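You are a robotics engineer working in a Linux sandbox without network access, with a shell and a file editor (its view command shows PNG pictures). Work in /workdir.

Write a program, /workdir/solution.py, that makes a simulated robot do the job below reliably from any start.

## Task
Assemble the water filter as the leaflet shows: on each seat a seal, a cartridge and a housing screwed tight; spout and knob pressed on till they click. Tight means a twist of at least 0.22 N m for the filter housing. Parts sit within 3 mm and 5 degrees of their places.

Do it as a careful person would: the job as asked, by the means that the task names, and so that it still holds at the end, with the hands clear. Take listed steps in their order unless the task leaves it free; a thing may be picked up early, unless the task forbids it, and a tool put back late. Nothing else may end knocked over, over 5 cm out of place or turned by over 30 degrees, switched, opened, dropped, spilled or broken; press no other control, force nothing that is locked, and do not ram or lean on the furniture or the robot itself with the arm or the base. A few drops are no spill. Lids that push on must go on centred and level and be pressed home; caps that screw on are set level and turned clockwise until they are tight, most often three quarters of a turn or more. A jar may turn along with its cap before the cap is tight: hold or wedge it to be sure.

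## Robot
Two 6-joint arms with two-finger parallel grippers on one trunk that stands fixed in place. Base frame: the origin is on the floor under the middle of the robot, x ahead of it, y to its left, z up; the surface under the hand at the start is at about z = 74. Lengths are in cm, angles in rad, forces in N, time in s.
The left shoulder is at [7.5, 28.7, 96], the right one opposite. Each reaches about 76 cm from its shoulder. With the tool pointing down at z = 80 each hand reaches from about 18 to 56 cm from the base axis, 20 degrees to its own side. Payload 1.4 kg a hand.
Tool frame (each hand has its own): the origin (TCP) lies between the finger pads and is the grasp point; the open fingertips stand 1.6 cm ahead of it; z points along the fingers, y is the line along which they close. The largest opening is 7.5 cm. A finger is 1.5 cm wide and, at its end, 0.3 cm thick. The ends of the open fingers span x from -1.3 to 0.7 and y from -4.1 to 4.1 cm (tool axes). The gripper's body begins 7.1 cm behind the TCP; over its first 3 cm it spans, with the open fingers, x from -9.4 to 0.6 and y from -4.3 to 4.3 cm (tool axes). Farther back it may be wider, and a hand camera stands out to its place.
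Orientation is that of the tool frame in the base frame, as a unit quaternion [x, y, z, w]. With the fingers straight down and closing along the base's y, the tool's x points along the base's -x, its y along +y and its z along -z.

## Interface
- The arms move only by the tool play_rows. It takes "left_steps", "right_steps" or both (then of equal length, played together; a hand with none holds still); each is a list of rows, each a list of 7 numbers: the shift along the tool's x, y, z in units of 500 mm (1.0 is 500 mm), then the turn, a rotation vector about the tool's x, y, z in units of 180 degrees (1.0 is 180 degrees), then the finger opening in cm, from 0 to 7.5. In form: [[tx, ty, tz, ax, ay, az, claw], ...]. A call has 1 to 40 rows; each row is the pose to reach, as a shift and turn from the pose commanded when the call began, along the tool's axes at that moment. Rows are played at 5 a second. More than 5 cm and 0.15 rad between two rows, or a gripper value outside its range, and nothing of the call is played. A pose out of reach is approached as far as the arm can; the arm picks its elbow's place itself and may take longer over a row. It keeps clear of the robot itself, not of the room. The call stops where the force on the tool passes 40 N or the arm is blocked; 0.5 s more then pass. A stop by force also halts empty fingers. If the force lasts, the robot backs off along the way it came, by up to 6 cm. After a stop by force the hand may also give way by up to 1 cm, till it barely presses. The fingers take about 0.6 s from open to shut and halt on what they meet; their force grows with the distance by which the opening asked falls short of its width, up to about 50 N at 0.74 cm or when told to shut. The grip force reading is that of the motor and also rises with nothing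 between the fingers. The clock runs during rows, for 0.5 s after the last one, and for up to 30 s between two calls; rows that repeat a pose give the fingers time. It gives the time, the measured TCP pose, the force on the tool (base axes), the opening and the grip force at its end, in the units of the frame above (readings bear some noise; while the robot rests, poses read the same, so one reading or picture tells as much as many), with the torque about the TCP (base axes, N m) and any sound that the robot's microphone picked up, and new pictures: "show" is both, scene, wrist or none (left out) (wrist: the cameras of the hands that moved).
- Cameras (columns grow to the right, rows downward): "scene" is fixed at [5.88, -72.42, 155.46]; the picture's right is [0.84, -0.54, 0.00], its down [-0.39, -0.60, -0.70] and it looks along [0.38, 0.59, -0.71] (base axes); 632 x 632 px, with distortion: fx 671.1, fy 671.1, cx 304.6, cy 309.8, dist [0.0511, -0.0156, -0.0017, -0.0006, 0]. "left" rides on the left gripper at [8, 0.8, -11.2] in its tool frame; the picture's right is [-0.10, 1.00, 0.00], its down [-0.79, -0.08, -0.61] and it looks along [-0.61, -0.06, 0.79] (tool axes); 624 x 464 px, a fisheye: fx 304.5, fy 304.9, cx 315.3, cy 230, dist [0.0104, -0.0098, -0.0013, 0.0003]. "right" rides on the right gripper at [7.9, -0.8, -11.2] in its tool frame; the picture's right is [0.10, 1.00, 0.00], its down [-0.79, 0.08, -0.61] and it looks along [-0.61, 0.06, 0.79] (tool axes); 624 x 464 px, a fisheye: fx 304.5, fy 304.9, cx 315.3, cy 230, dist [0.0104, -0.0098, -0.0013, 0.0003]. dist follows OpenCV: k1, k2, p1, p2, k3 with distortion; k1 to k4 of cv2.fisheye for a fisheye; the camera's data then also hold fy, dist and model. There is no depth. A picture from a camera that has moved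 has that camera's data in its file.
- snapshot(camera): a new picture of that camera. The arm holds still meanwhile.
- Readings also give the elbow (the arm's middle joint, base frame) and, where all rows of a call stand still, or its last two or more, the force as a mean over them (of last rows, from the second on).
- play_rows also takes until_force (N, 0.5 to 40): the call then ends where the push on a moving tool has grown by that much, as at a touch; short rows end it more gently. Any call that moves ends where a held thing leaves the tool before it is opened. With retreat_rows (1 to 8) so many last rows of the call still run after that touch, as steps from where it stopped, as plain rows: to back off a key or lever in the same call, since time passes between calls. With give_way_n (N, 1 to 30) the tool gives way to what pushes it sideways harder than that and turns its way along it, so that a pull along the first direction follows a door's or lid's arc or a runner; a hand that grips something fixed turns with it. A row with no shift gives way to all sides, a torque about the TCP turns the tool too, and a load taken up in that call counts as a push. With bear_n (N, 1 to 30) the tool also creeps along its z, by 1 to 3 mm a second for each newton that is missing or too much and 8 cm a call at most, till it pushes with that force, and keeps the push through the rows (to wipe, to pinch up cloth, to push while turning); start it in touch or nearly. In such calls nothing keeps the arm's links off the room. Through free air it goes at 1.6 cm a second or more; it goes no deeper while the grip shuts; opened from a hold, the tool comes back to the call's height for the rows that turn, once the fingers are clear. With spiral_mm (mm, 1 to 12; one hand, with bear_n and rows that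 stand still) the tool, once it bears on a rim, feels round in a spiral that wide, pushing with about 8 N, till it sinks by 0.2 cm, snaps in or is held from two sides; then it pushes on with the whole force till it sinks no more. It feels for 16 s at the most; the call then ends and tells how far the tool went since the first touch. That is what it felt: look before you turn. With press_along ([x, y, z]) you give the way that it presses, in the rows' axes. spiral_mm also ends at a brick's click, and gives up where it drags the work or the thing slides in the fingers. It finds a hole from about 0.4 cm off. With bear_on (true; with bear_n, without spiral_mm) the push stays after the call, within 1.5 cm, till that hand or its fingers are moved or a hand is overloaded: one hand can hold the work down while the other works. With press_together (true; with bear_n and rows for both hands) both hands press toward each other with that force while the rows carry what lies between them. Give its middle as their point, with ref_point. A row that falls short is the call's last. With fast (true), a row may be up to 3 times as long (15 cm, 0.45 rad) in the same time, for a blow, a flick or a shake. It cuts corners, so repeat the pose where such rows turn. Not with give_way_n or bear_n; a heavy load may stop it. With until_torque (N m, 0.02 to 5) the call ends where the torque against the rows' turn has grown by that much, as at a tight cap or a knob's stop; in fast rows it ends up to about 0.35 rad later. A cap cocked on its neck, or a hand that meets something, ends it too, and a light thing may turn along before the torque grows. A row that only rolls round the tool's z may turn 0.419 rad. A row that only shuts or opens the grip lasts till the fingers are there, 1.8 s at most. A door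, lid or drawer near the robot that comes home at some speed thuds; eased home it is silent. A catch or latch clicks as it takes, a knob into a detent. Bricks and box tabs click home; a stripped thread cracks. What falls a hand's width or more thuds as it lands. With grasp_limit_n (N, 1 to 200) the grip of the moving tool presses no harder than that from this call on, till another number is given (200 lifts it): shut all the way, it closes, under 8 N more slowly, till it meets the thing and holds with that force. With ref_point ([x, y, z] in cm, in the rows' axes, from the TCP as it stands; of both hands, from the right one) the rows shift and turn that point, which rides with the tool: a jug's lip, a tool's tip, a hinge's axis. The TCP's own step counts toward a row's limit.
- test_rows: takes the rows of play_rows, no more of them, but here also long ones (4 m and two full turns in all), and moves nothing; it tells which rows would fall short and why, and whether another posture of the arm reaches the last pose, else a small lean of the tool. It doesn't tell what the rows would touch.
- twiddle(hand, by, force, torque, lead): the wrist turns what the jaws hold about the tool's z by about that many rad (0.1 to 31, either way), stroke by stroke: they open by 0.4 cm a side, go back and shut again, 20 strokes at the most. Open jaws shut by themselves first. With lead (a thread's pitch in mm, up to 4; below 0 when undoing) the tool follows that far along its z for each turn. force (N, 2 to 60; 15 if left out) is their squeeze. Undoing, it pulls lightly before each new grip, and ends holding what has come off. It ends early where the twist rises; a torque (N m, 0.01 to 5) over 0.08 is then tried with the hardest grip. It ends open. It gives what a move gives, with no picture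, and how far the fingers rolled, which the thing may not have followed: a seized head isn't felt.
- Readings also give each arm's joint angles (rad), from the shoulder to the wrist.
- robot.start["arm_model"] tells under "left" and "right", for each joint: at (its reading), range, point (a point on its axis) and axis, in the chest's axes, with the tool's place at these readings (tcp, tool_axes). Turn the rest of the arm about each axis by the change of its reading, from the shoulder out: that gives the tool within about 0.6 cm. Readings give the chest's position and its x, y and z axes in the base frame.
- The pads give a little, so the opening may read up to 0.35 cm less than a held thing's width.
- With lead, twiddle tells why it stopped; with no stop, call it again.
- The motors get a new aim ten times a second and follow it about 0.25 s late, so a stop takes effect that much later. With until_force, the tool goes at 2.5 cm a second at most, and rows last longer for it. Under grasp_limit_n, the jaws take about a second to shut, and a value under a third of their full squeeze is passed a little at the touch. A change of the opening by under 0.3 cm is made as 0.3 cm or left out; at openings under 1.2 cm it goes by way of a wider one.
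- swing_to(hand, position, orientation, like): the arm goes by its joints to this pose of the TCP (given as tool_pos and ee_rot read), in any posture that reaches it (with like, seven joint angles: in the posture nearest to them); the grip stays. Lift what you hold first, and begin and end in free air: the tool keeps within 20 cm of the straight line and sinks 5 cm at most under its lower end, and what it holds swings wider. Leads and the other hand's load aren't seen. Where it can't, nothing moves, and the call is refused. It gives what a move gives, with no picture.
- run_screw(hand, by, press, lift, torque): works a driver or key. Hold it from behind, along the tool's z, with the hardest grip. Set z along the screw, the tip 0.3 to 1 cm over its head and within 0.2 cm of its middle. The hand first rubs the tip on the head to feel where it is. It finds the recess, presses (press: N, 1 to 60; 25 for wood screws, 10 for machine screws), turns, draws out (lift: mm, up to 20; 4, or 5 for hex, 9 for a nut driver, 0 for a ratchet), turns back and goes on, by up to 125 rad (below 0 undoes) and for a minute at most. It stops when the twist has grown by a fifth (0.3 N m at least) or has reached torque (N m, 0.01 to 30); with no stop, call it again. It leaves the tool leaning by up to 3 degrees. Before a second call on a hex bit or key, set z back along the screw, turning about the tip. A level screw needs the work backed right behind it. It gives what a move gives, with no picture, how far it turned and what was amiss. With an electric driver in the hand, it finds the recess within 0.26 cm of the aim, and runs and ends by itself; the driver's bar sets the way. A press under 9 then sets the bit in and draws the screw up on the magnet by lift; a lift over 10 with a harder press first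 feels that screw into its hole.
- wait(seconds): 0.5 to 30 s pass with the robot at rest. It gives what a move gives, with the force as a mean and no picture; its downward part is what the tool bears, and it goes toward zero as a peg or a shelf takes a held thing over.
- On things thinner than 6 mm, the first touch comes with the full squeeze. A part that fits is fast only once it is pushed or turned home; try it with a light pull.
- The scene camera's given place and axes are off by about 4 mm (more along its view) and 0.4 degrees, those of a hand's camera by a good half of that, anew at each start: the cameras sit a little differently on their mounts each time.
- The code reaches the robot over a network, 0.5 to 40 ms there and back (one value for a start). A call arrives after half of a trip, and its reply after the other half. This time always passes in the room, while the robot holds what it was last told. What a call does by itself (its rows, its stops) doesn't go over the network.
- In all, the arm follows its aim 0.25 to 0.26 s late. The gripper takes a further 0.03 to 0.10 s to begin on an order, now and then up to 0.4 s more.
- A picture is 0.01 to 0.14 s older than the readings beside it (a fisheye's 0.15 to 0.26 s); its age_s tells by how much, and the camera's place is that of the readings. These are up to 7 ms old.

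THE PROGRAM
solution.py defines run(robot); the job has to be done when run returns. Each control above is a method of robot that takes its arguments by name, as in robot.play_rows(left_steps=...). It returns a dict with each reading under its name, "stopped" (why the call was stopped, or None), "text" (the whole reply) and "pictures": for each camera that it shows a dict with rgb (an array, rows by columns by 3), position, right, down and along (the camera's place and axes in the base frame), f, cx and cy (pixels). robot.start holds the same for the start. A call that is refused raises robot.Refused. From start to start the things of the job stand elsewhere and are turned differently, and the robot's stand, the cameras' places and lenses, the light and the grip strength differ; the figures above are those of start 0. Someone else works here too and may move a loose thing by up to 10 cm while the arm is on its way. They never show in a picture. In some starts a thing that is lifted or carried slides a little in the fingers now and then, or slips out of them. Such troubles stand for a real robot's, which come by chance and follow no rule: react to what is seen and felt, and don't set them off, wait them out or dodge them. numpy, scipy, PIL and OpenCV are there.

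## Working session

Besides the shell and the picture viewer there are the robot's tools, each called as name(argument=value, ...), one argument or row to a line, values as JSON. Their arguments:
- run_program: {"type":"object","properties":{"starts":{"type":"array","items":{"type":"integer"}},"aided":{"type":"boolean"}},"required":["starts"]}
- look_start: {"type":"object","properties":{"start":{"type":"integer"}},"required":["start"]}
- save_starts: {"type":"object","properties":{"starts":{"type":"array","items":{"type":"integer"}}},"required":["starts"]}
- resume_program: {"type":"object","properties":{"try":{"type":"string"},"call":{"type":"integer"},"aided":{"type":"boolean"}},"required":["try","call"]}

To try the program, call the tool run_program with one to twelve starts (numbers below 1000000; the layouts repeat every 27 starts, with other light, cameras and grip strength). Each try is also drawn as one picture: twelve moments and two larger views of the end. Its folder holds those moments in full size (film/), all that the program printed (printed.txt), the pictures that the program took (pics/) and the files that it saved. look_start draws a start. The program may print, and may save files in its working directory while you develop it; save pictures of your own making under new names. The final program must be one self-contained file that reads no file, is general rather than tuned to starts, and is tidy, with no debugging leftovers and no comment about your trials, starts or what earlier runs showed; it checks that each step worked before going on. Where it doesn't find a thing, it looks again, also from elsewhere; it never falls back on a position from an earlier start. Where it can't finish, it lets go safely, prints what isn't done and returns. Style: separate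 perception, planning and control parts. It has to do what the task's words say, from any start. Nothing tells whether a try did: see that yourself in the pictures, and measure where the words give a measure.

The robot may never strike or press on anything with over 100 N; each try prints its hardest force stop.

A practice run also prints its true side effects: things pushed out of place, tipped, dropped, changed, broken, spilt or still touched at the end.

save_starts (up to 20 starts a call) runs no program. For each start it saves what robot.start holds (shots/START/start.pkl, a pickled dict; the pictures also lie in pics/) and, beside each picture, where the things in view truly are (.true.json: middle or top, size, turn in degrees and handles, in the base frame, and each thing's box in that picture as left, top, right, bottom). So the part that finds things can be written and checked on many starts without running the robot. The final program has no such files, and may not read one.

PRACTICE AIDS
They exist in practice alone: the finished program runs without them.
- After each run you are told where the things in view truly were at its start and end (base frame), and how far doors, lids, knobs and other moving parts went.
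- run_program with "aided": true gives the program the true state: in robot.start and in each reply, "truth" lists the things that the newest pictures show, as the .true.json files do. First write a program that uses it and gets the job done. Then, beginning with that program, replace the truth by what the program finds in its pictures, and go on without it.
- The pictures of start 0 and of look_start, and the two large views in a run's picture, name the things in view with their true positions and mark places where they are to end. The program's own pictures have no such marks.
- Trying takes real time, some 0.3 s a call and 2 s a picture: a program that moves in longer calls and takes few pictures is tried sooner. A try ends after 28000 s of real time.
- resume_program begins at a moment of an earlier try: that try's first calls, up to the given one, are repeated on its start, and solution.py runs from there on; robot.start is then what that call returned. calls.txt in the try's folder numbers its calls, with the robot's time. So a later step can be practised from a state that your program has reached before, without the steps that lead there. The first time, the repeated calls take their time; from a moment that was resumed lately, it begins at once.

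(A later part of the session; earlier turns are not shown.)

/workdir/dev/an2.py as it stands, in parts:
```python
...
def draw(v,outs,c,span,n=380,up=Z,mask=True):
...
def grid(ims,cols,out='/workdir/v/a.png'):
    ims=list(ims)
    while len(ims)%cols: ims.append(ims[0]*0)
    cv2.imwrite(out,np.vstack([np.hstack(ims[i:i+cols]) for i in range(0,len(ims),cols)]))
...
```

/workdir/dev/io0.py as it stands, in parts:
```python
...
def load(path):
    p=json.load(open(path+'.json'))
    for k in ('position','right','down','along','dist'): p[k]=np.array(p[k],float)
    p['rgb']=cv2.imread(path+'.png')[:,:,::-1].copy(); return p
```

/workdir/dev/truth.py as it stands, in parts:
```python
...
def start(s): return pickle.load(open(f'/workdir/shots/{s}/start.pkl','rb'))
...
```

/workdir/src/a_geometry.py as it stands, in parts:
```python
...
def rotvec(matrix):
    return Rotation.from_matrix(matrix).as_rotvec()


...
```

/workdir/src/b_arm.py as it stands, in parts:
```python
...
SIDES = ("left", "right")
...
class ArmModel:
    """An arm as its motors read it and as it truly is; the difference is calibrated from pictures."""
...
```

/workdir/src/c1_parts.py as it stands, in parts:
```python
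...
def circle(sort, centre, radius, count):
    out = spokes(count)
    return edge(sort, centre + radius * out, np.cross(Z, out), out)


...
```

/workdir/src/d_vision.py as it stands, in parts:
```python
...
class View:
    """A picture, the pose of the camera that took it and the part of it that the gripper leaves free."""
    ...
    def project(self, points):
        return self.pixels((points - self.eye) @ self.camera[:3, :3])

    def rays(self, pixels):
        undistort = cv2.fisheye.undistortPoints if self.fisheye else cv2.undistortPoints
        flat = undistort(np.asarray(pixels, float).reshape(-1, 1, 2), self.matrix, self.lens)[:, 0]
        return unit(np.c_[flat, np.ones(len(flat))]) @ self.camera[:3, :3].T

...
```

```bash
cd /workdir; cat dev/xlib.py; cat dev/an2.py; cat dev/tw.py dev/truth.py dev/lay.py
```

```text
import pickle,time,sys,os
np.set_printoptions(precision=2,suppress=True,linewidth=200)
LOG=[];OUT=open('out.txt','w')
def say(*a): print(' '.join(' '.join(str(x).split()).replace('[ ','[').replace(' ]',']') for x in a),file=OUT,flush=True)
class Hand:
    def __init__(s,robot,side):
        s.robot=robot;s.side=side;s.m=ArmModel(robot.start,side);s.r=robot.start;s.aim=s.m.motor_state(s.r);s.open=robot.start[side+'_opening'] if robot.start['time'] else 7.5;s.open=min(s.open,7.5)
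    @property
    def q(s): return s.m.motor_state(s.r)
    @property
    def T(s): return s.m.tool(s.q)
    def note(s,r,tag,n=0):
        s.r=r;k=s.side
        say(len(LOG)+1,tag,k[0],'t%.1f'%r['time'],n,'p',s.T[:3,3],'dr',np.degrees(rotvec(s.T[:3,:3]@s.m.tool(s.aim)[:3,:3].T)).round(1),'dp',s.T[:3,3]-s.m.tool(s.aim)[:3,3],'F',np.round(r.get(k+'_mean force',r[k+'_contact_force']),1),np.array(r[k+'_ft_torque']),'o',r[k+'_opening'],r[k+'_grip_force'],r['stopped'] or '',[(x,r[x]) for x in r if 'sound' in x or 'heard' in x] or '')
        extra=[l for l in r['text'].split('\n') if not l.startswith(('left_','right_','chest','time','pictures','stopped','left joints','right joints'))]
        if extra: say('   ',extra)
        LOG.append(dict(side=k,tag=tag,open=s.open,aim=s.aim.copy(),r={x:r[x] for x in r if x!='pictures'},par=s.m.parameters,pics={c:{x:y for x,y in p.items() if x!='rgb'} for c,p in (r.get('pictures') or {}).items()}))
        for c,p in (r.get('pictures') or {}).items(): cv2.imwrite('c%03d_%s.png'%(len(LOG),c),p['rgb'][:,:,::-1])
    def play(s,qs,opens=None,tag='',**kw):
        qs=np.array(qs)
        for i in range(0,len(qs),40):
            D=inv(s.m.nominal.tool(s.aim))@s.m.nominal.tool(qs[i:i+40])
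            o=np.broadcast_to(s.open if opens is None else opens,len(qs))[i:i+40]
            k=dict(kw)
            if i+40<len(qs): k.pop('show',None)
            r=s.robot.play_rows(**{s.side+'_steps':np.c_[D[:,:3,3]/50,rotvec(D[:,:3,:3])/np.pi,o].tolist()},**k)
            s.aim=qs[i:i+40][-1].copy();s.open=float(o[-1]);s.note(r,tag,len(D))
            if r['stopped'] or 'out of reach' in r['text']: s.aim=s.q;LOG[-1]['after']=s.aim.copy();break
        return r
    def jpath(s,q1,step=3.5,ang=.12,q0=None):
        q0=s.aim if q0 is None else q0
        for n in range(1,300):
            qs=q0+(q1-q0)*np.arange(n+1)[:,None]/n;T=s.m.nominal.tool(qs);D=inv(T[:-1])@T[1:]
            if norm(D[:,:3,3]).max()<step and norm(rotvec(D[:,:3,:3])).max()<ang: return list(qs[1:])
    def ik(s,T):
        q,m=s.m.solve(T)
        if np.min(m)<0: say('UNREACHABLE',T[...,:3,3],m,q)
        return q
    def lpath(s,T,step=2,ang=.1):
        A=s.m.tool(s.aim);d,a=gap(A,T);return list(s.ik(between(A,T,int(max(d/step,a/ang))+1)))
    def go(s,T,hold=1,**kw):
        P=s.jpath(s.ik(T));return s.play(P+[P[-1]]*hold,**kw)
    def line(s,T,step=2,hold=1,**kw):
        P=s.lpath(T,step);return s.play(P+[P[-1]]*hold,**kw)
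    def grip(s,o,**kw): return s.play([s.aim]*2,o,**kw)
    def view(s,target,dist,elev,az,up=0.2,roll=0):
        d=rz(az*DEG)@np.array([np.cos(elev*DEG),0,-np.sin(elev*DEG)]);right=rz(az*DEG)@Y
        return pose(np.c_[right,np.cross(d,right),d]@rz(roll*DEG)@rx(-up),np.array(target)-dist*d)@inv(s.m.mount)
    def force(s,F,M=(0,0,0),point=None,q=None):
        q=s.q if q is None else q
        return s.m.nominal.jacobian(q,s.m.nominal.tool(q)[:3,3]+(0 if point is None else point-s.m.tool(q)[:3,3])).T@np.r_[F,M]/STIFFNESS
def dump(): pickle.dump(LOG,open('log.pkl','wb'))
def thing(r,name): return [t for t in r.get('truth',[]) if name in t['name']]
GP=np.array([[0,4,1.6],[0,-4,1.6],[10,2,-11],[10,-2,-11],[8,0,-9],[-9.4,6,-6],[-9.4,-6,-6],[0,6,-6],[0,-6,-6],[-9,0,-17],[0,0,-17]])
def safe(T,bx):
    P=apply(T,GP);return P[...,2].min()>84 and P[...,0].max()<bx+14 and P[...,0].min()>19
def calibrate(a,B,n=5):
    sg=1 if a.side=='right' else -1;c=B[:3,3]+3*Z;rng=np.random.default_rng(2);k=0;mask=open_mask(a.side)
    while k<n:
        T=a.view(c+[0,rng.uniform(-5,5),0],rng.uniform(22,32),rng.uniform(25,80),sg*[20,90,20,-20,50,0][k]+rng.uniform(-25,25),rng.uniform(.25,.5),rng.uniform(-20,20))
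        q,m=a.m.solve(T)
        if m<.08 or not safe(T,c[0]) or not safe(a.m.tool(np.array(a.jpath(q)[-8:])),c[0]+2): continue
        r=a.go(T,hold=2,show='wrist',tag='cal');k+=1
        v=View(r['pictures'][a.side]);M=inv(a.m.camera(a.q))@B
        M,nn,fr,H=track(v,coarse(v,M,mask) if k<3 else M,mask)
        W=np.linalg.cholesky(np.linalg.inv(np.linalg.inv(H)*1.+np.diag([.002]*3+[.06]*3)**2)).T
        if fr>.7 and not os.environ.get('FAKE'): a.m.sightings.append((a.q,B@inv(M),W));a.m.calibrate()
        say('  fit',nn,fr,np.degrees(a.m.parameters[:8]),a.m.parameters[8:15],a.m.parameters[18:])
def true_base(robot):
    b=thing(robot.start,'base')[0];return pose(rz(b['yaw']*DEG),b['centre'][:2]+[74.5])@pose(p=[1,0,0])
SG=np.array([1,1,-1,1,1,1])
def dith(q,amp=2.2,n=6,hold=2): return [q+SG*DEAD_BAND*amp*(1-i/n)*(-1)**i for i in range(n)]+[q]*hold
def settle(a,T=None,step=2,**kw):
    P=[] if T is None else a.lpath(T,step)
    return a.play(P+dith(P[-1] if P else a.aim),**kw)
def orient(side,p,tilt,az=0,roll=0):
    b=np.arctan2(p[1]-(30 if side=='left' else -30),p[0]-6)+az*DEG
    return rz(b)@ry(-tilt*DEG)@DOWN@rz(roll*DEG)
def tell(r,*names):
    for n in names:
        for t in thing(r,n):
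            if n!='sealing' or t['centre'] not in ([31.3,0.1,75.8],[32.7,-8.3,75.8],[34.1,-16.6,75.8]): say('      T',t['name'],t['centre'],'yaw',t['yaw'],'tilt',t.get('tilt'))
def restore(robot,run,call):
    s=int(run.split('start')[1]);st=pickle.load(open('/workdir/shots/%d/start.pkl'%s,'rb'));LOG[:]=pickle.load(open('/workdir/runs/%s/log.pkl'%run,'rb'))[:call]
    now=robot.start;class_=type('R',(),dict(start=st));H=[]
    for k in SIDES:
        h=Hand(class_,k);h.robot=robot;h.r=now;l=[x for x in LOG if x['side']==k and 'aim' in x]
        if l: h.aim=l[-1].get('after',l[-1]['aim']);h.m.set_parameters(l[-1]['par']+.3*np.eye(21)[10]*(run=='007_start21'));h.open=l[-1]['open']
        H.append(h)
    return H

def base21(): return pose(rz(-91*DEG),[47,-4,74.5])@pose(p=[1,0,0])
def obs(a,*names):
    r=a.robot.snapshot(camera=a.side);LOG.append(dict(side='x'));cv2.imwrite('c%03d_obs.png'%len(LOG),r['pictures'][a.side]['rgb'][:,:,::-1]);say(len(LOG),'obs');tell(r,*names)
from functools import partial
def vw(a,r=None):
    r=r or a.r;q=a.m.motor_state(r);C=a.m.camera(q);T=a.m.tool(q);v=View(r['pictures'][a.side],C,[apply(inv(C)@T,h) for h in gripper_hulls(r[a.side+'_opening'])]);v.tool=T;return v
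def seebase(v,B,hidden=None):
    F=fit_pose([v],base_body_outline,B,[.02]*3+[.5]*3,(10,6),v.camera,hidden);F=fit_pose([v],base_outline,F.pose,[.02]*3+[.5]*3,(4,3,2),v.camera,hidden)
    say('  base sup %.2f vis %.2f'%(F.support,F.in_view),F.pose[:3,3]-B[:3,3],np.degrees(rotvec(F.pose[:3,:3]@B[:3,:3].T)));return F.pose
def inhand(v,f,grip,spread=(.15,.15,.15,.4,.4,.4),ws=(12,8,5,3,2)):
    H=v.tool@grip
    if ws[0]>8:
        fr=v.tool@pose(p=[0,0,1.2]);H,sc=best_of(v,f,H,variations(H,fr,(.26,.52,0,.6,.3,.6),(.087,.087,1,.3,.3,.3)),4);ws=(6,4,3,2)
    F=fit_pose([v],f,H,spread,ws,v.tool);g=inv(v.tool)@F.pose
    say('  held sup %.2f vis %.2f'%(F.support,F.in_view),'p',g[:3,3],'ax',g[:3,2],'moved',g[:3,3]-grip[:3,3],'%.1f'%np.degrees(norm(g[:3,2]-grip[:3,2])),'world',F.pose[:3,3]);return g
def aligned(T,grip,P):
    "tool pose near T that puts the held part's axis and origin at P"
    H=T@grip;T=turned(T,turn_onto(H[:3,2],P[:3,2]),H[:3,3]);return shifted(T,P[:3,3]-H[:3,3])
def rel(Bs,v,g): H=inv(Bs)@v.tool@g;say('  in base',H[:3,3],np.degrees(H[:2,2]).round(1));return H
def tipgrasp(R,p,depth): return pose(R,p)@pose(p=[0,0,depth-1.6])
def press(a,q,F,M=(0,0,0),point=None,hold=3,**kw):
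    P=a.jpath(q+a.force(F,M,point,q),1.5,.06);return a.play(P+[P[-1]]*hold,**kw)
# world from truth
KINDS={c:cartridge(c) for c in CARTRIDGES}
def world_of(T):
    W=[]
    for t in T:
        n=t['name'];c=np.array(t['centre']);Rz=rz(t['yaw']*DEG)
        if 'filter base' in n: W.append(Thing(BASE,pose(Rz,[c[0],c[1],74.5])@pose(p=X)))
        elif 'rest' in n: W.append(Thing(SEAL_REST,pose(Rz,[c[0],c[1],74])))
        elif 'holder' in n: W.append(Thing(HOLDER,pose(Rz,[c[0],c[1],74])))
        elif 'sealing' in n: W.append(Thing(SEAL,pose(Rz,c-.23*Z)))
        elif 'knob' in n: W.append(Thing(KNOB,pose(Rz,c-.92*Z)))
        elif 'cartridge' in n: W.append(Thing(KINDS[n.split()[0]],pose(Rz,c-3.78*Z)))
        elif 'housing' in n: W.append(Thing(HOUSING,pose(Rz@ry(t['tilt']*DEG),c)@pose(p=-5*Z)))
    return W
def solids_of(W,*skip): return FURNITURE+[s for t in W if t not in skip for s in t.solids]
def wrench(a,point):
    J=a.m.true.jacobian(a.q+a.m.error(a.q),point);return np.linalg.solve(J.T,STIFFNESS*(a.aim-a.q))
def lean(G): return np.degrees(np.arctan2(G[0,2],-G[2,2]))
def truth21():
    sys.path.insert(0,'/workdir/dev');import truth;return truth.truth(21)
import sys,pickle,os,json,time,numpy as np
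sys.path.insert(0,'/workdir/dev')
from truth import start,truth
np.set_printoptions(precision=2,suppress=True,linewidth=200)
import glob
for f in sorted(glob.glob('/workdir/src/*.py')): exec(compile(open(f).read(),f,'exec'))
class Run:
    def __init__(s,run):
        s.run=run;s.dir='/workdir/runs/'+run;s.L=pickle.load(open(s.dir+'/log.pkl','rb'));s.st=start(int(run.split('start')[1]))
    def arm(s,side,call):
        m=ArmModel(s.st,side);l=[(i,x) for i,x in enumerate(s.L[:call]) if x['side']==side];i,x=l[-1]
        m.set_parameters(x['par']+.3*np.eye(21)[10]*(i<14 and s.run[:3]>'006'))
        r=[x for x in s.L[:call] if 'r' in x][-1]['r'];return m,m.motor_state(r),r
    def view(s,side,call,name=None):
        m,q,r=s.arm(side,call);p=dict(s.st['pictures'][side]);p['rgb']=np.ascontiguousarray(cv2.imread(s.dir+'/c%03d_%s.png'%(call,name or side))[:,:,::-1])
        C=m.camera(q);T=m.tool(q);v=View(p,C,[apply(inv(C)@T,h) for h in gripper_hulls(r[side+'_opening'])]);v.tool=T;return v
def draw(v,outs,c,span,n=380,up=Z,mask=True):
    d=np.array(c)-v.eye;L=norm(d);d=d/L;r=unit(np.cross(d,up));u=np.cross(d,r)
    g=(np.arange(n)-(n-1)/2)/n*span;uv=v.project(np.array(c)+g[None,:,None]*r+g[:,None,None]*u).astype(np.float32)
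    I=cv2.remap(v.rgb,uv,None,cv2.INTER_CUBIC);I=np.clip((I/255)**.8*255,0,255).astype(np.uint8)[:,:,::-1].copy()
    if mask: I[cv2.remap(v.free,uv,None,cv2.INTER_NEAREST)==0,1]+=40
    for o in outs:
        P=(o.points if hasattr(o,'points') else o)-v.eye;P=P/(P@d)[:,None]*L
        for x,y in zip(P@r,P@u): cv2.circle(I,(int((x/span*n+(n-1)/2)*8),int((y/span*n+(n-1)/2)*8)),9,(0,255,0),-1,cv2.LINE_AA,3)
    return I
def grid(ims,cols,out='/workdir/v/a.png'):
    ims=list(ims)
    while len(ims)%cols: ims.append(ims[0]*0)
    cv2.imwrite(out,np.vstack([np.hstack(ims[i:i+cols]) for i in range(0,len(ims),cols)]))
def ol(f,T,v): return f(apply(inv(T),v.eye)).moved(T)
def orth(v,T,x0,x1,y0,y1,res):
    A,B=np.meshgrid(np.arange(x0,x1,res),np.arange(y1,y0,-res));P=apply(T,np.stack([A,B,0*A],-1))
    I=cv2.remap(v.rgb,v.project(P).astype(np.float32),None,cv2.INTER_CUBIC)[:,:,::-1].copy()
    for x in range(int(x0),int(x1)+1):
        for y in range(int(y0),int(y1)+1): cv2.circle(I,(int((x-x0)/res),int((y1-y)/res)),2 if x%5==0 and y%5==0 else 1,(255,255,0),-1)
    return I
def drawfit(v,f,T,c,span,n=330,up=Z,w=3):
    o=ol(f,T,v);vis,found,pl=v.find_edges(o,w);rays=o.points-v.eye;nn=unit(np.cross(o.tangents,rays));d=-dot(pl,rays)/dot(pl,nn);P=o.points+nn*d[:,None]
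    I=draw(v,[o.points[vis]],c,span,n,up);J=draw(v,[P[vis&found]],c,span,n,up);K=draw(v,[],c,span,n,up)
    m=(J!=K).any(2);I[m]=(0,0,255);return I
# world from truth
KINDS={c:cartridge(c) for c in CARTRIDGES}
def world_of(T):
    W=[]
    for t in T:
        n=t['name'];c=np.array(t['centre']);Rz=rz(t['yaw']*DEG)
        if 'filter base' in n: W.append(Thing(BASE,pose(Rz,[c[0],c[1],74.5])@pose(p=X)))
        elif 'rest' in n: W.append(Thing(SEAL_REST,pose(Rz,[c[0],c[1],74])))
        elif 'holder' in n: W.append(Thing(HOLDER,pose(Rz,[c[0],c[1],74])))
        elif 'sealing' in n: W.append(Thing(SEAL,pose(Rz,c-.23*Z)))
        elif 'knob' in n: W.append(Thing(KNOB,pose(Rz,c-.92*Z)))
        elif 'cartridge' in n: W.append(Thing(KINDS[n.split()[0]],pose(Rz,c-3.78*Z)))
        elif 'housing' in n: W.append(Thing(HOUSING,pose(Rz@ry(t['tilt']*DEG),c)@pose(p=-5*Z)))
    return W
def solids_of(W,*skip): return FURNITURE+[s for t in W if t not in skip for s in t.solids]
import json,glob,pickle,numpy as np
def truth(s):
    out=[]
    for c in ('scene','left','right'):
        for t in json.load(open(f'/workdir/shots/{s}/pics/000_{c}.true.json'))['things']:
            if not any(o['name']==t['name'] and o['centre']==t['centre'] for o in out): out.append(t)
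    return sorted(out,key=lambda t:t['name'])
def start(s): return pickle.load(open(f'/workdir/shots/{s}/start.pkl','rb'))
if __name__=='__main__':
    names={}
    for s in range(40):
        for t in truth(s): names.setdefault(t['name'],[]).append((s,t))
    for n,l in names.items():
        print(n, set(tuple(t['size']) for s,t in l), set(tuple(t['foot_top_z']) for s,t in l), set(t['tilt'] for s,t in l))
        print('   ',' '.join(f"{s}:({t['centre'][0]:.0f},{t['centre'][1]:.0f},{t['yaw']:.0f})" for s,t in l if s<30))
    for s in range(40):
        p=start(s)['pictures']; print(s,p['scene']['position'],p['scene']['along'],p['scene']['f'],p['scene']['rgb'].shape,p['left']['f'],p['left']['rgb'].shape,p['left']['model'],start(s)['left_tool_pos'],start(s)['right_tool_pos'])
import sys; sys.path.insert(0,'/workdir/dev')
from truth import *
import numpy as np
def full(s):
    out={}
    for k in (s,s+27):
        try: T=truth(k)
        except Exception: continue
        for t in T:
            out[(t['name'],round(t['centre'][0]),round(t['centre'][1]))]=t
    return list(out.values())
if __name__=='__main__':
  for s in range(27):
    T=full(s);g=lambda n:[t for t in T if n in t['name']]
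    f=lambda t,y=0:'%.0f,%.0f'%tuple(t['centre'][:2])+('/%.0f'%t['yaw'] if y else '')
    print(s,'B',*[f(t,1) for t in g('filter base')],'R',*[f(t,1) for t in g('rest')],'C',*[f(t)+('!' if t['tilt']>5 else '') for t in g('cartridge')],'K',*[f(t)+('!' if t['tilt']>5 else '') for t in g('knob')],'H',*[f(t,1)+('U' if t['tilt']!=90 else '') for t in g('housing')],'S',*[f(t,1)+'t%d z%.0f'%(t['tilt'],t['centre'][2]) for t in g('swivel')],'P',*[f(t) for t in g('holder')])
```

```bash
cd /workdir; python dev/lay.py; cat mont.py | head -20; cat dev/col.py; python -c "
import json
t=json.load(open('shots/21/pics/000_scene.true.json'))
for x in t['things']: print(x)
"; python mont.py v/a.png 3 1 shots/21/pics/000_scene.png shots/21/pics/000_left.png shots/21/pics/000_right.png
```

```text
0 B 54,-4/-63 R 35,-3/-92 C 51,37 43,21 36,22 K 30,13 H 52,-49/174 46,-32/14 30,-31/111 S 40,-38/71t94 z75 P 56,-34
1 B 53,-3/-84 R 36,0/-86 C 61,35 53,36 45,19 K 42,30 H 38,-21/120 42,-37/-97 52,-41/-91 S 69,-17/9t94 z75 P 62,-34
2 B 44,-3/-90 R 32,2/-95 C 40,32 46,42 45,21 K 62,2 H 35,-31/-91 25,-22/103 62,-34/68 S 62,-10/69t94 z76 P 52,-34
3 B 65,-1/98 R 43,1/-97 C 40,29 56,21 54,41 K 59,27 H 45,-43/-176 34,-30/36 38,-17/3 S 49,-17/2t94 z75 P 62,-29
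4 B 51,-5/-93 R 32,-3/-87 C 41,20 55,35 63,35 K 33,17 H 49,-36/37 65,-27/163 54,-50/-75 S 62,-39/-119t87 z76 P 59,-35
5 B 58,1/-90 R 47,-2/-89 C 50,24 42,24 69,22 K 48,38 H 40,-28/153 55,-26/-50 71,-9/-14 S 50,-43/-112t94 z75 P 66,-29
6 B 47,-7/-91 R 32,0/-98 C 32,20 63,29 61,2 K 52,18 H 29,-34/7 42,-43/-113 34,-22/-129 S 60,-25/-52t94 z75 P 56,-37
7 B 56,13/-89 R 37,4/-90 C 60,37 33,34 73,8 K 73,18 H 49,-31/-68 37,-17/46 50,-19/5 S 63,-18/152t86 z76 P
8 B 61,-1/86 R 43,-3/-98 C 69,24 48,28 64,32 K 56,25 H 77,-16/170 44,-49/135 48,-39/156 S 44,-22/167t94 z76 P 66,-34
9 B 48,-7/-93 R 34,-10/-88 C 65,2 34,12 63,-8 K 25,-5 H 36,-30/-75 64,-28/-164 36,-44/95 S 49,-39/166t90 z76 P 51,-37
10 B 53,4/-82 R 39,5/-85 C 66,28 35,24 67,11 K 51,34 H 50,-24/89 36,-31/-3 58,-30/-88 S 73,-21/-22t87 z75 P 67,-20
11 B 55,3/-78 R 38,6/-81 C 66,27 55,35 46,38 K 46,31 H 39,-16/-152 39,-28/30 42,-46/123 S 66,-32/-66t87 z75 P 59,-26
12 B 43,8/-90 R 29,17/-91 C 32,47 62,19 53,16 K 60,32 H 41,-36/-61 29,-17/-99 57,4/46 S 53,-19/-47t99 z76 P 57,-11
13 B 48,3/-94 R 29,-0/-87 C 37,18 61,-1 35,32 K 40,26 H 32,-22/-82 45,-27/46 30,-36/-3 S 68,-25/-29t88 z75 P 62,-23
14 B 41,1/-91 R 28,10/-94 C 45,34 54,11 57,20 K 37,50 H 38,-25/175 27,-33/-89 56,-10/22 S 37,-40/178t94 z75 P 52,-29
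15 B 42,7/-93 R 28,8/-97 C 40,32 53,37 55,8 K 50,50 H 57,-6/-121 50,-28/-172 34,-29/-25 S 58,-28/111t88 z76 P 63,-24
16 B 46,7/-89 R 31,1/-88 C 34,44 61,21 36,21 K 36,29 H 40,-32/101 30,-23/35 43,-18/-24 S 60,-24/-132t87 z75 P 60,-18
17 B 53,8/-99 R 35,-4/-65 C 44,50 49,34 29,31 K 32,14 H 41,-33/60 28,-24/173 29,-40/-80 S 52,-35/-36t98 z76 P 52,-29
18 B 64,6/-88 R 40,6/-90 C 52,38 50,46 62,40 K 41,21 H 35,-18/134 50,-36/-87 51,-13/-69 S 33,-27/32t90 z74 P
19 B 43,11/-90 R 28,16/-78 C 28,38 47,43 56,48 K 42,44 H 38,-18/-67 29,-19/93 60,-15/-149 S 55,-1/-28t94 z75 P 52,-19
20 B 45,-8/-96 R 27,-3/-98 C 44,17 32,17 56,7 K 25,37 H 41,-33/-15 30,-37/86 28,-24/91 S 48,-44/32t94 z75 P 55,-38
21 B 47,-4/-91 R 33,-8/-81 C 42,34 60,13 66,25 K 49,35 H 62,-21/-3 32,-28/63 41,-30/152 S 36,-41/-3t94 z75 P 56,-34
22 B 55,8/-100 R 32,-4/-85 C 45,48 55,38 41,8 K 37,17 H 44,-17/148 32,-26/23 45,-36/155 S 65,-23/127t99 z76 P 58,-32
23 B 58,-4/89 R 43,-8/-99 C 52,30 68,20 45,19 K 48,13 H 66,-34/-7 42,-33/66 30,-18/-11 S 46,-48/43t94 z75 P 56,-34
24 B 51,3/-101 R 36,5/-88 C 53,49 61,27 36,31 K 28,5 H 36,-28/100 31,-14/12 52,-44/-113 S 50,-32/32t95 z76 P 59,-34
25 B 56,10/101 R 40,3/-79 C 55,35 36,47 32,22 K 30,28 H 46,-37/84 33,-28/124 50,-26/-65U S 61,-29/133t94 z76 P 60,-21
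26 B 43,6/-90 R 29,4/-97 C 54,6 58,25 36,38 K 35,29 H 34,-19/164 55,-12/-116 31,-31/-151 S 52,-25/-170t94 z75 P 49,-26
import sys,cv2,numpy as np
def mont(files,out,cols,scale=1.0,labels=None):
    ims=[]
    for i,f in enumerate(files):
        im=cv2.imread(f) if isinstance(f,str) else f.copy()
        if scale!=1: im=cv2.resize(im,None,fx=scale,fy=scale,interpolation=cv2.INTER_AREA if scale<1 else cv2.INTER_CUBIC)
        l=labels[i] if labels else (f if isinstance(f,str) else str(i))
        cv2.putText(im,str(l)[-32:],(4,16),0,0.5,(0,255,255),1)
        ims.append(im)
    h=max(i.shape[0] for i in ims); w=max(i.shape[1] for i in ims)
    rows=(len(ims)+cols-1)//cols
    M=np.zeros((rows*h,cols*w,3),np.uint8)
    for k,i in enumerate(ims):
        M[k//cols*h:k//cols*h+i.shape[0],k%cols*w:k%cols*w+i.shape[1]]=i
    cv2.imwrite(out,M)
if __name__=='__main__':
    mont(sys.argv[4:],sys.argv[1],int(sys.argv[2]),float(sys.argv[3]))
exec(open('/workdir/dev/an2.py').read())
rows={};G=[]
for s in range(40):
    st=start(s)
    for side in SIDES:
        p=st['pictures'][side];rgb=cv2.GaussianBlur(p['rgb'],(0,0),1).astype(np.float32)+1
        m=ArmModel(st,side);C=camera_pose(p);T=m.read_pose(st);v=View(p,C,[apply(inv(C)@T,h) for h in gripper_hulls(7.5)])
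        P=np.stack(np.meshgrid(np.arange(30,76,1.),np.arange(-55,56,1.),[74]),-1).reshape(-1,3);P=P[v.shows(P)];c=v.sample(rgb,v.project(P))
        a,b=np.log(c[:,0]/c[:,1]),np.log(c[:,1]/c[:,2]);w=(a>.12)&(a<.65)&(b>.1)&(b<.8);med=np.median(c[w],0);G.append(np.r_[med,w.mean()])
        I=rgb*np.array([140,100,68])/med
        f='/workdir/shots/%d/pics/000_%s.true.json'%(s,side)
        if not os.path.exists(f): continue
        J=json.load(open(f));J=J if isinstance(J,list) else J.get('things',J)
        for t in J:
            x0,y0,x1,y1=t['box'];n=t['name'];B=I[y0:y1,x0:x1].reshape(-1,3);fr=v.free[y0:y1,x0:x1]
            if fr.size==0 or fr.min()==0: continue
            if 'cartridge' in n or 'knob' in n or 'holder' in n: c=I[(y0+y1)//2,(x0+x1)//2]
            elif 'sealing' in n: c=B[np.argsort(B[:,0]/B[:,1])[-len(B)//12]]
            elif 'housing' in n: c=B[np.argsort(B[:,2]/B[:,0])[-len(B)//20]];rows.setdefault('body',[]).append(I[(y0+y1)//2,(x0+x1)//2])
            else: continue
            rows.setdefault(n,[]).append(c)
        if s<40: rows.setdefault('wood',[]).extend(v.sample(I.astype(np.float32),v.project(P))[w][::20])
G=np.array(G);print('wood',np.percentile(G,[0,10,50,90,100],axis=0).T)
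for n,c in rows.items():
    c=np.array(c);F=np.c_[np.log(c[:,0]/c[:,1]),np.log(c[:,1]/c[:,2]),c[:,1]/100];print(n[:12],len(c),*np.percentile(F,[2,15,50,85,98],axis=0).T)
{'name': 'water filter base', 'centre': [47.0, -4.0, 77.3], 'size': [35.0, 11.0, 6.7], 'yaw': -91.0, 'tilt': 0, 'foot_top_z': [74.0, 80.7], 'box': [244, 264, 365, 335]}
{'name': 'sealing ring', 'centre': [31.3, 0.1, 75.8], 'size': [5.7, 5.7, 0.5], 'yaw': -81.0, 'tilt': 0, 'foot_top_z': [75.6, 76.1], 'box': [263, 372, 296, 405]}
{'name': 'white sediment cartridge', 'centre': [65.9, 25.4, 77.8], 'size': [3.8, 3.8, 7.5], 'yaw': -91.0, 'tilt': 0, 'foot_top_z': [74.0, 81.5], 'box': [110, 193, 140, 230]}
{'name': 'sealing ring', 'centre': [32.7, -8.3, 75.8], 'size': [5.7, 5.7, 0.5], 'yaw': -81.0, 'tilt': 0, 'foot_top_z': [75.6, 76.1], 'box': [311, 360, 344, 393]}
{'name': 'black carbon cartridge', 'centre': [42.5, 34.4, 77.8], 'size': [3.8, 3.8, 7.5], 'yaw': 146.0, 'tilt': 0, 'foot_top_z': [74.0, 81.5], 'box': [59, 323, 92, 356]}
{'name': 'sealing ring', 'centre': [34.1, -16.6, 75.8], 'size': [5.7, 5.7, 0.5], 'yaw': -81.0, 'tilt': 0, 'foot_top_z': [75.6, 76.1], 'box': [358, 348, 392, 381]}
{'name': 'orange mineral cartridge', 'centre': [59.8, 13.4, 77.8], 'size': [3.8, 3.8, 7.5], 'yaw': -134.0, 'tilt': 0, 'foot_top_z': [74.0, 81.5], 'box': [180, 220, 206, 255]}
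{'name': 'filter housing', 'centre': [61.9, -21.1, 76.8], 'size': [5.6, 5.6, 10.0], 'yaw': -3.0, 'tilt': 90, 'foot_top_z': [74.0, 79.6], 'box': [366, 186, 399, 227]}
{'name': 'filter housing', 'centre': [31.8, -28.5, 76.8], 'size': [5.6, 5.6, 10.0], 'yaw': 63.0, 'tilt': 90, 'foot_top_z': [74.0, 79.6], 'box': [417, 347, 468, 396]}
{'name': 'filter housing', 'centre': [40.7, -30.1, 76.8], 'size': [5.6, 5.6, 10.0], 'yaw': 152.0, 'tilt': 90, 'foot_top_z': [74.0, 79.6], 'box': [431, 288, 473, 344]}
{'name': 'swivel spout', 'centre': [36.2, -41.3, 75.0], 'size': [7.9, 2.9, 16.0], 'yaw': -3.0, 'tilt': 94, 'foot_top_z': [72.9, 77.0], 'box': [510, 320, 558, 358]}
{'name': 'tap knob', 'centre': [49.2, 34.9, 74.9], 'size': [2.8, 2.8, 1.9], 'yaw': -170.0, 'tilt': 0, 'foot_top_z': [74.0, 75.9], 'box': [68, 299, 86, 317]}
{'name': 'seal rest', 'centre': [32.7, -8.3, 74.8], 'size': [25.0, 7.0, 1.6], 'yaw': -81.0, 'tilt': 0, 'foot_top_z': [74.0, 75.6], 'box': [254, 342, 402, 415]}
{'name': 'spout holder', 'centre': [56.5, -34.0, 75.5], 'size': [12.0, 7.0, 3.0], 'yaw': -90.0, 'tilt': 0, 'foot_top_z': [74.0, 77.0], 'box': [420, 218, 491, 259]}
```

View /workdir/v/a.png

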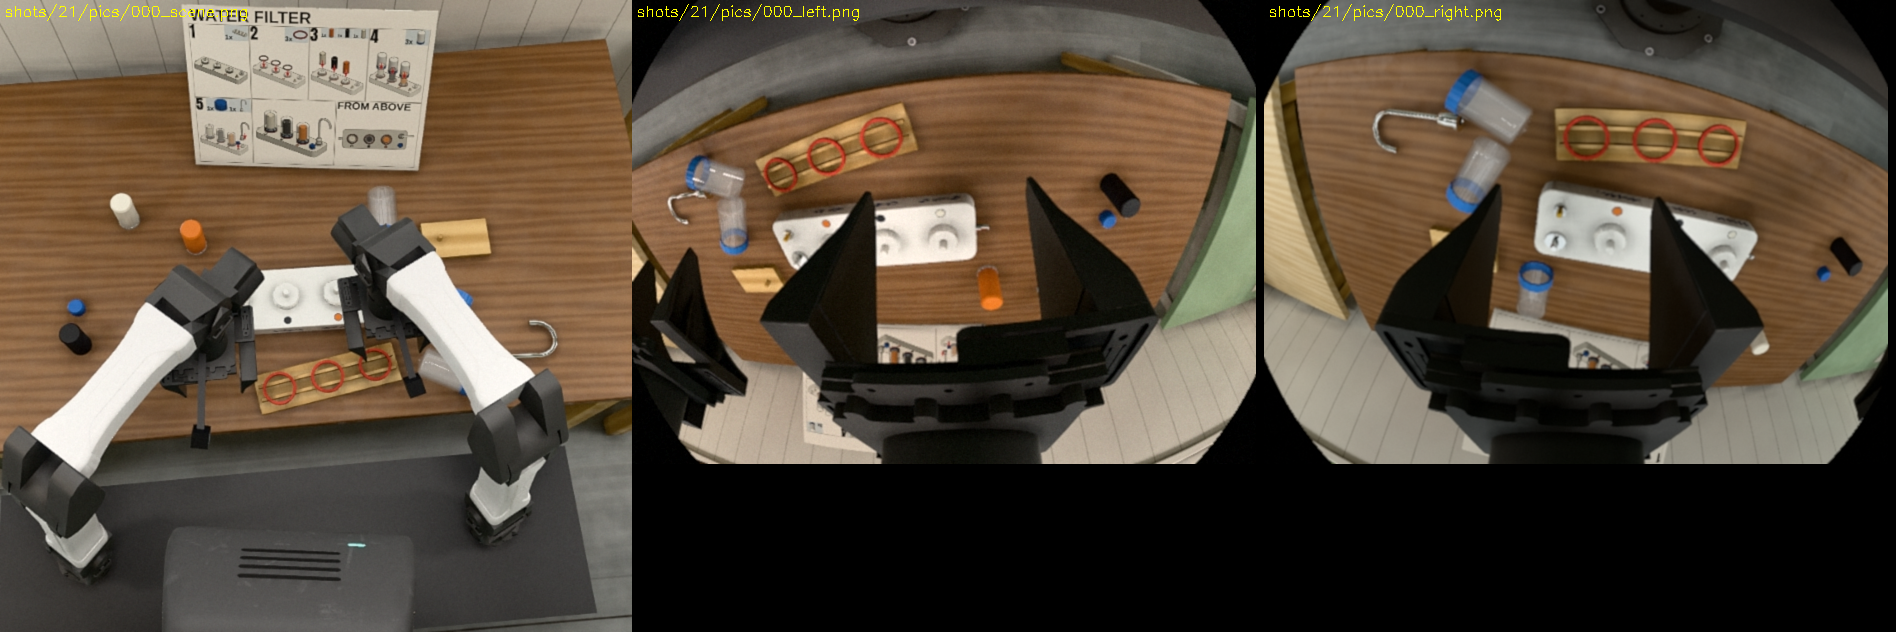

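```bash
cd /workdir; cat dev/x8.py; echo ------; head -24 dev/x9.py; echo ------; cat dev/x13.py; echo -----; cat dev/x17.py; echo; cat xb.sh; cat show.sh
```

```text
def run(robot):
  try:
    B=base21();L,R=restore(robot,'007_start21',14)
    seat=apply(B,[[-2.7,0,3.1]])[0]
    T=R.view(seat+Z,34,22,85,.45);R.go(T,tag='obs')
    for p,sx,roll in (([32.7,-8.3,75.6],-2.7,-25),([31.3,.1,75.6],-11.5,-30)):
        P=pose(p=p);Rg=orient('left',p,15,roll=roll);G0=pose(Rg,p+2.62*Rg[:,1]-.2*Z)@pose(p=[-.3,0,-1.6])
        L.go(shifted(G0,11*Z),opens=1.4);settle(L,shifted(G0,2.5*Z),show='wrist',tag='pre');v=vw(L)
        F=fit_pose([v],seal_outline,P,[.01]*3+[.5]*3,(12,8,5,3,2));say('ring',F.pose[:3,3]-p,F.support);G0=shifted(G0,F.pose[:3,3]-p)
        settle(L,G0,1,tag='at');L.play([L.aim]*2,0,grasp_limit_n=12,tag='pinch');g=inv(L.T)@F.pose
        r=L.line(shifted(G0,4*Z),hold=2,show='wrist',tag='lift');tell(r,'sealing');g=inhand(vw(L),seal_outline,g)
        L.line(shifted(G0,9*Z))
        seat=apply(B,[[sx,0,3.1]])[0];T=pose(orient('left',seat,15),seat)
        def target(Bs,off,h,tilt=10):
            H=T@g;out=unit((T[:3,3]-H[:3,3])*[1,1,0]);ax=Z*np.cos(tilt*DEG)-out*np.sin(tilt*DEG)
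            A=aligned(T,g,pose(turn_onto(Z,ax),apply(Bs,[sx,0,NECK_TOP])+off*out))
            low=apply(A,[[.65,0,1.6],[-.65,0,1.6]])[:,2].min();return shifted(A,(h+apply(Bs,[sx,0,NECK_TOP])[2]-low)*Z)
        L.go(target(B,-.4,6));r=settle(L,target(B,-.4,2.4),show='wrist',tag='above');v=vw(L);Bs=seebase(v,B);g=inhand(v,seal_outline,g,ws=(6,4,3,2));rel(Bs,v,g)
        r=settle(L,target(Bs,-.4,.5),1,show='wrist',tag='down');v=vw(L);Bs=seebase(v,B);rel(Bs,v,inhand(v,seal_outline,g,ws=(6,4,3,2)));tell(r,'sealing')
        r=settle(L,target(Bs,.3,.05),.2,show='wrist',tag='pull');v=vw(L);Bs=seebase(v,B);rel(Bs,v,inhand(v,seal_outline,g,ws=(6,4,3,2)));tell(r,'sealing')
        obs(R)
        r=L.play([L.aim]*2,1.4,show='wrist',tag='open');tell(r,'sealing');r=L.line(shifted(L.m.tool(L.aim),8*Z),show='wrist',tag='off');tell(r,'sealing');say('seat',seat)
  finally: dump()
------
def run(robot):
  try:
    B=base21();L,R=restore(robot,'013_start21',41)
    R.go(pose(DOWN,[25,-45,98]))
    # nudge
    seat=apply(B,[-11.5,0,3.1]);d=unit([.6,-.4,0]);Rg=rz(np.arctan2(d[1],d[0]))@ry(-10*DEG)@DOWN
    Rg=orient('left',seat,15);say('y',Rg[:,1],d)
    L.go(tipgrasp(Rg,seat+5.1*d+6*Z,0),opens=0);settle(L,tipgrasp(Rg,seat+5.1*d+.4*Z,0));r=settle(L,tipgrasp(Rg,seat+3.55*d+.4*Z,0),.3,show='wrist',tag='nudge');tell(r,'sealing')
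    r=L.line(tipgrasp(Rg,seat+4*d+9*Z,0),show='wrist');tell(r,'sealing')
    p=np.array([34.1,-16.6,75.6]);sx=6.1
    P=pose(p=p);Rg=rz(-80*DEG)@ry(-40*DEG)@DOWN;G0=pose(Rg,p+2.75*Rg[:,1]-.4*Z+.3*(rz(-80*DEG)@X))@pose(p=[-.65,0,-1.6])
    L.go(shifted(G0,11*Z),opens=1.3);settle(L,shifted(G0,2.5*Z),show='wrist',tag='pre');v=vw(L)
    F=fit_pose([v],seal_outline,P,[.01]*3+[.5]*3,(12,8,5,3,2));say('ring',F.pose[:3,3]-p,F.support);G0=shifted(G0,F.pose[:3,3]-p)
    settle(L,G0,1,tag='at');L.play([L.aim]*2,0,grasp_limit_n=12,tag='pinch');g=inv(L.T)@F.pose
    r=L.line(shifted(G0,4*Z),hold=2,show='wrist',tag='lift');tell(r,'sealing');g=inhand(vw(L),seal_outline,g)
    L.line(shifted(G0,9*Z))
    seat=apply(B,[[sx,0,3.1]])[0];T=pose(orient('left',seat,40),seat)
    def target(Bs,off,h,tilt=11):
        H=T@g;out=unit((T[:3,3]-H[:3,3])*[1,1,0]);out=T[:3,1];ax=Z*np.cos(tilt*DEG)-out*np.sin(tilt*DEG)
        A=aligned(T,g,pose(turn_onto(Z,ax),apply(Bs,[sx,0,NECK_TOP])+off*out))
        low=apply(A,[[.65,0,1.6],[-.65,0,1.6]])[:,2].min();return shifted(A,(h+apply(Bs,[sx,0,NECK_TOP])[2]-low)*Z)
    L.go(target(B,-.4,6));r=settle(L,target(B,-.4,2.4),show='wrist',tag='above');v=vw(L);Bs=seebase(v,B);g=inhand(v,seal_outline,g,ws=(6,4,3,2));rel(Bs,v,g)
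    r=settle(L,target(Bs,-.4,.2),1,show='wrist',tag='down');v=vw(L);Bs=seebase(v,B);rel(Bs,v,inhand(v,seal_outline,g,ws=(6,4,3,2)));tell(r,'sealing')
    r=settle(L,target(Bs,.3,.0),.2,show='wrist',tag='pull');v=vw(L);Bs=seebase(v,B);rel(Bs,v,inhand(v,seal_outline,g,ws=(6,4,3,2)));tell(r,'sealing')
------
def run(robot):
  try:
    B=base21();L,R=restore(robot,'017_start21',155)
    P=pose(p=apply(B,[-2.7,0,4.1])+[-.1,0,.16])
    G=lambda az:P@pose(rz(az*DEG))@across(7.5,45,1.3)
    arc=lambda a,b,st:list(R.ik(np.array([G(x) for x in np.linspace(a,b,int(abs(a-b)/st)+1)[1:]])))
    az=-25
    for stroke in range(9):
        R.play(arc(az,85,7.5)+[R.ik(G(85))],tag='back')
        R.play([R.aim]*2,0,grasp_limit_n=12,tag='grip')
        r=R.play(arc(85,-25,7),tag='turn',show='wrist',until_torque=.25);tell(r,'housing')
        if r['stopped'] or abs(r['right_ft_torque'][2])>.25: break
        R.grip(7)
    H=R.T;az=np.degrees(np.arctan2(H[1,2],H[0,2]));say('az',az)
    for k in range(6):
        if az<-35: break
        r=R.play(arc(az,az-4,2)+[R.ik(G(az-4))]*2,tag='more',show='wrist');az-=4;tell(r,'housing')
  finally: dump()
-----
def run(robot):
  try:
    B=base21();L,R=restore(robot,'021_start21',205);q=L.q
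    def ramp(F,n,hold,back,tag):
        d=L.force(F,q=q);P=[q+d*i/n for i in list(range(1,n+1))+[n]*hold+(list(range(n-1,-1,-1)) if back else [])]
        r=L.play(P,tag=tag,show='wrist');tell(r,'knob');return r
    out=unit((L.T[:3,3]-L.m.true.origin)*[1,1,0])
    r=ramp(-22*Z+0*out,12,1,1,'plain 22 and back')
    if 'heard' not in r:
        L.play(L.jpath(q));r=ramp(-24*Z+8*out,10,1,1,'out 24 and back')
    L.play(L.jpath(q))
    for F in (20,30):
        r=L.play([q]*10,bear_n=F,press_along=(L.T[:3,:3].T@-Z).tolist(),tag='bear %d'%F,show='wrist');tell(r,'knob');L.aim=L.q;q=L.q
  finally: dump()

cat src/a_*.py src/b_*.py src/c*.py src/d*.py src/e*.py dev/xlib.py dev/$1.py > solution.py
# compact view of an experiment's log
grep -v -E "T filter housing \[(61.9|31.8)" runs/$1/out.txt | cut -c1-${2:-170}
```

```bash
cd /workdir; cat > /tmp/m.py <<'E'
exec(open('/workdir/dev/an2.py').read())
ims=[];M={s:[] for s in SIDES}
for s in range(40):
    st=start(s)
    for side in SIDES:
        m=ArmModel(st,side);M[side].append(np.r_[m.mount[:3,3],np.degrees(rotvec(m.mount[:3,:3]))])
        if s<8:
            p=st['pictures'][side];v=View(p,m.mount)
            for sg in (1,-1):
                tip=np.array([[.65,3.83*sg,1.6],[-.65,3.83*sg,1.6],[.65,4.13*sg,1.6]])
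                ims.append(draw(v,[tip],tip[0]*[0,1,1],2.4,150,X,False))
for s in SIDES: print(np.mean(M[s],0),np.std(M[s],0))
grid(ims,8)
E
python /tmp/m.py
```

```text
[  7.95   0.78 -11.24 -28.44 -31.37  91.78] [0.02 0.02 0.02 0.08 0.06 0.06]
[  7.96  -0.78 -11.12 -30.59 -27.71  81.11] [0.04 0.04 0.02 0.08 0.06 0.06]
```

View /workdir/v/a.png

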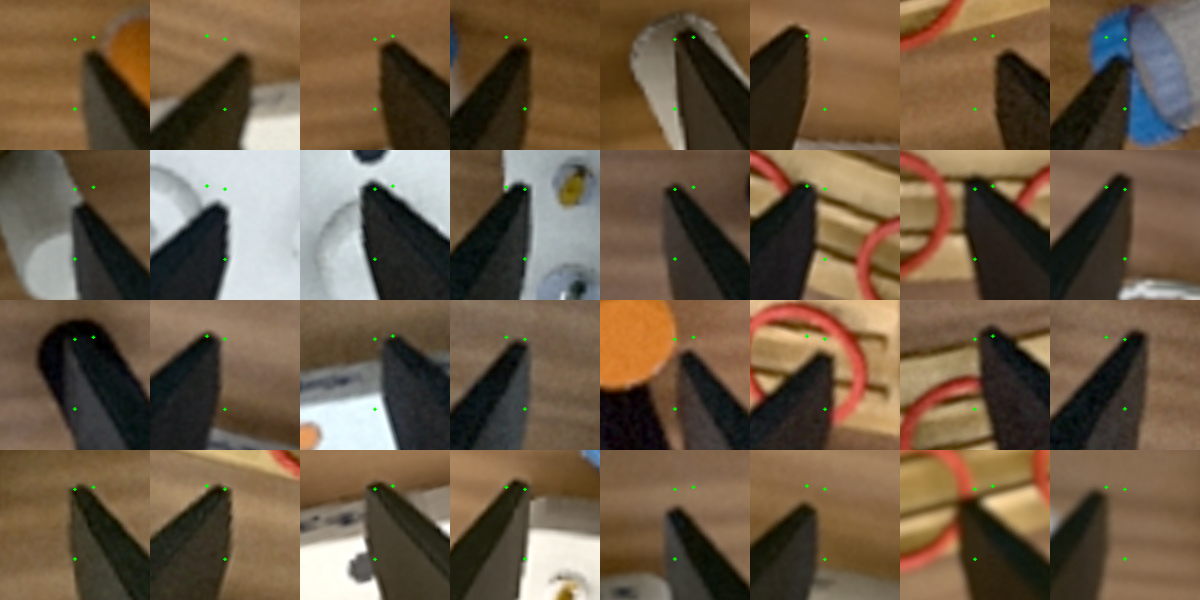

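```bash
cd /workdir; cat > /tmp/m.py <<'E'
exec(open('/workdir/dev/an2.py').read())
ims=[]
for side in SIDES:
    acc=[]
    for s in range(40):
        st=start(s);m=ArmModel(st,side);p=st['pictures'][side];v=View(p,m.mount)
        if s==0: v0=v;uv=np.stack(np.meshgrid(np.arange(110,530,.5),np.arange(165,385,.5)),-1);R=v.rays(uv.reshape(-1,2))+v.eye
        acc.append(cv2.remap(v.rgb,v.project(R).reshape(uv.shape).astype(np.float32),None,1))
    I=(np.median(acc,0)/255)**.6*255;I=I.astype(np.uint8)[:,:,::-1].copy()
    V=np.array([[-5.4,0,-4.3],[-2.8,0,-1.4],[-.65,0,1.6],[.65,0,1.6],[.65,.3,1.6],[1,.75,-1.4],[1.3,1.9,-4.3],[1.3,2.45,-5.6]])+3.83*Y
    for sg in (1,-1):
        for x,y in v0.project(V*[1,sg,1]): cv2.circle(I,(int((x-110)*2),int((y-165)*2)),2,(0,255,0),-1)
    ims.append(I)
grid(ims,2)
E
python /tmp/m.py
```

```text
(no output)
```

View /workdir/v/a.png

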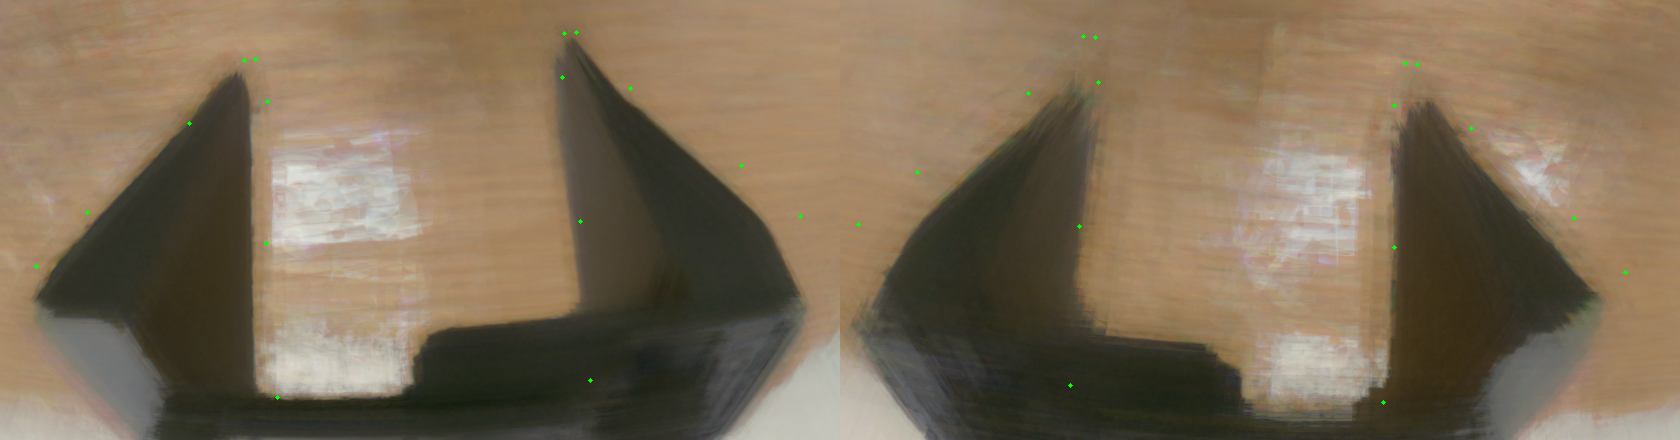

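```bash
cd /workdir; sed -i 's/R=v.rays(uv.reshape(-1,2))+v.eye/R=12*v.rays(uv.reshape(-1,2))+v.eye/' /tmp/m.py; python /tmp/m.py
```

```text
(no output)
```

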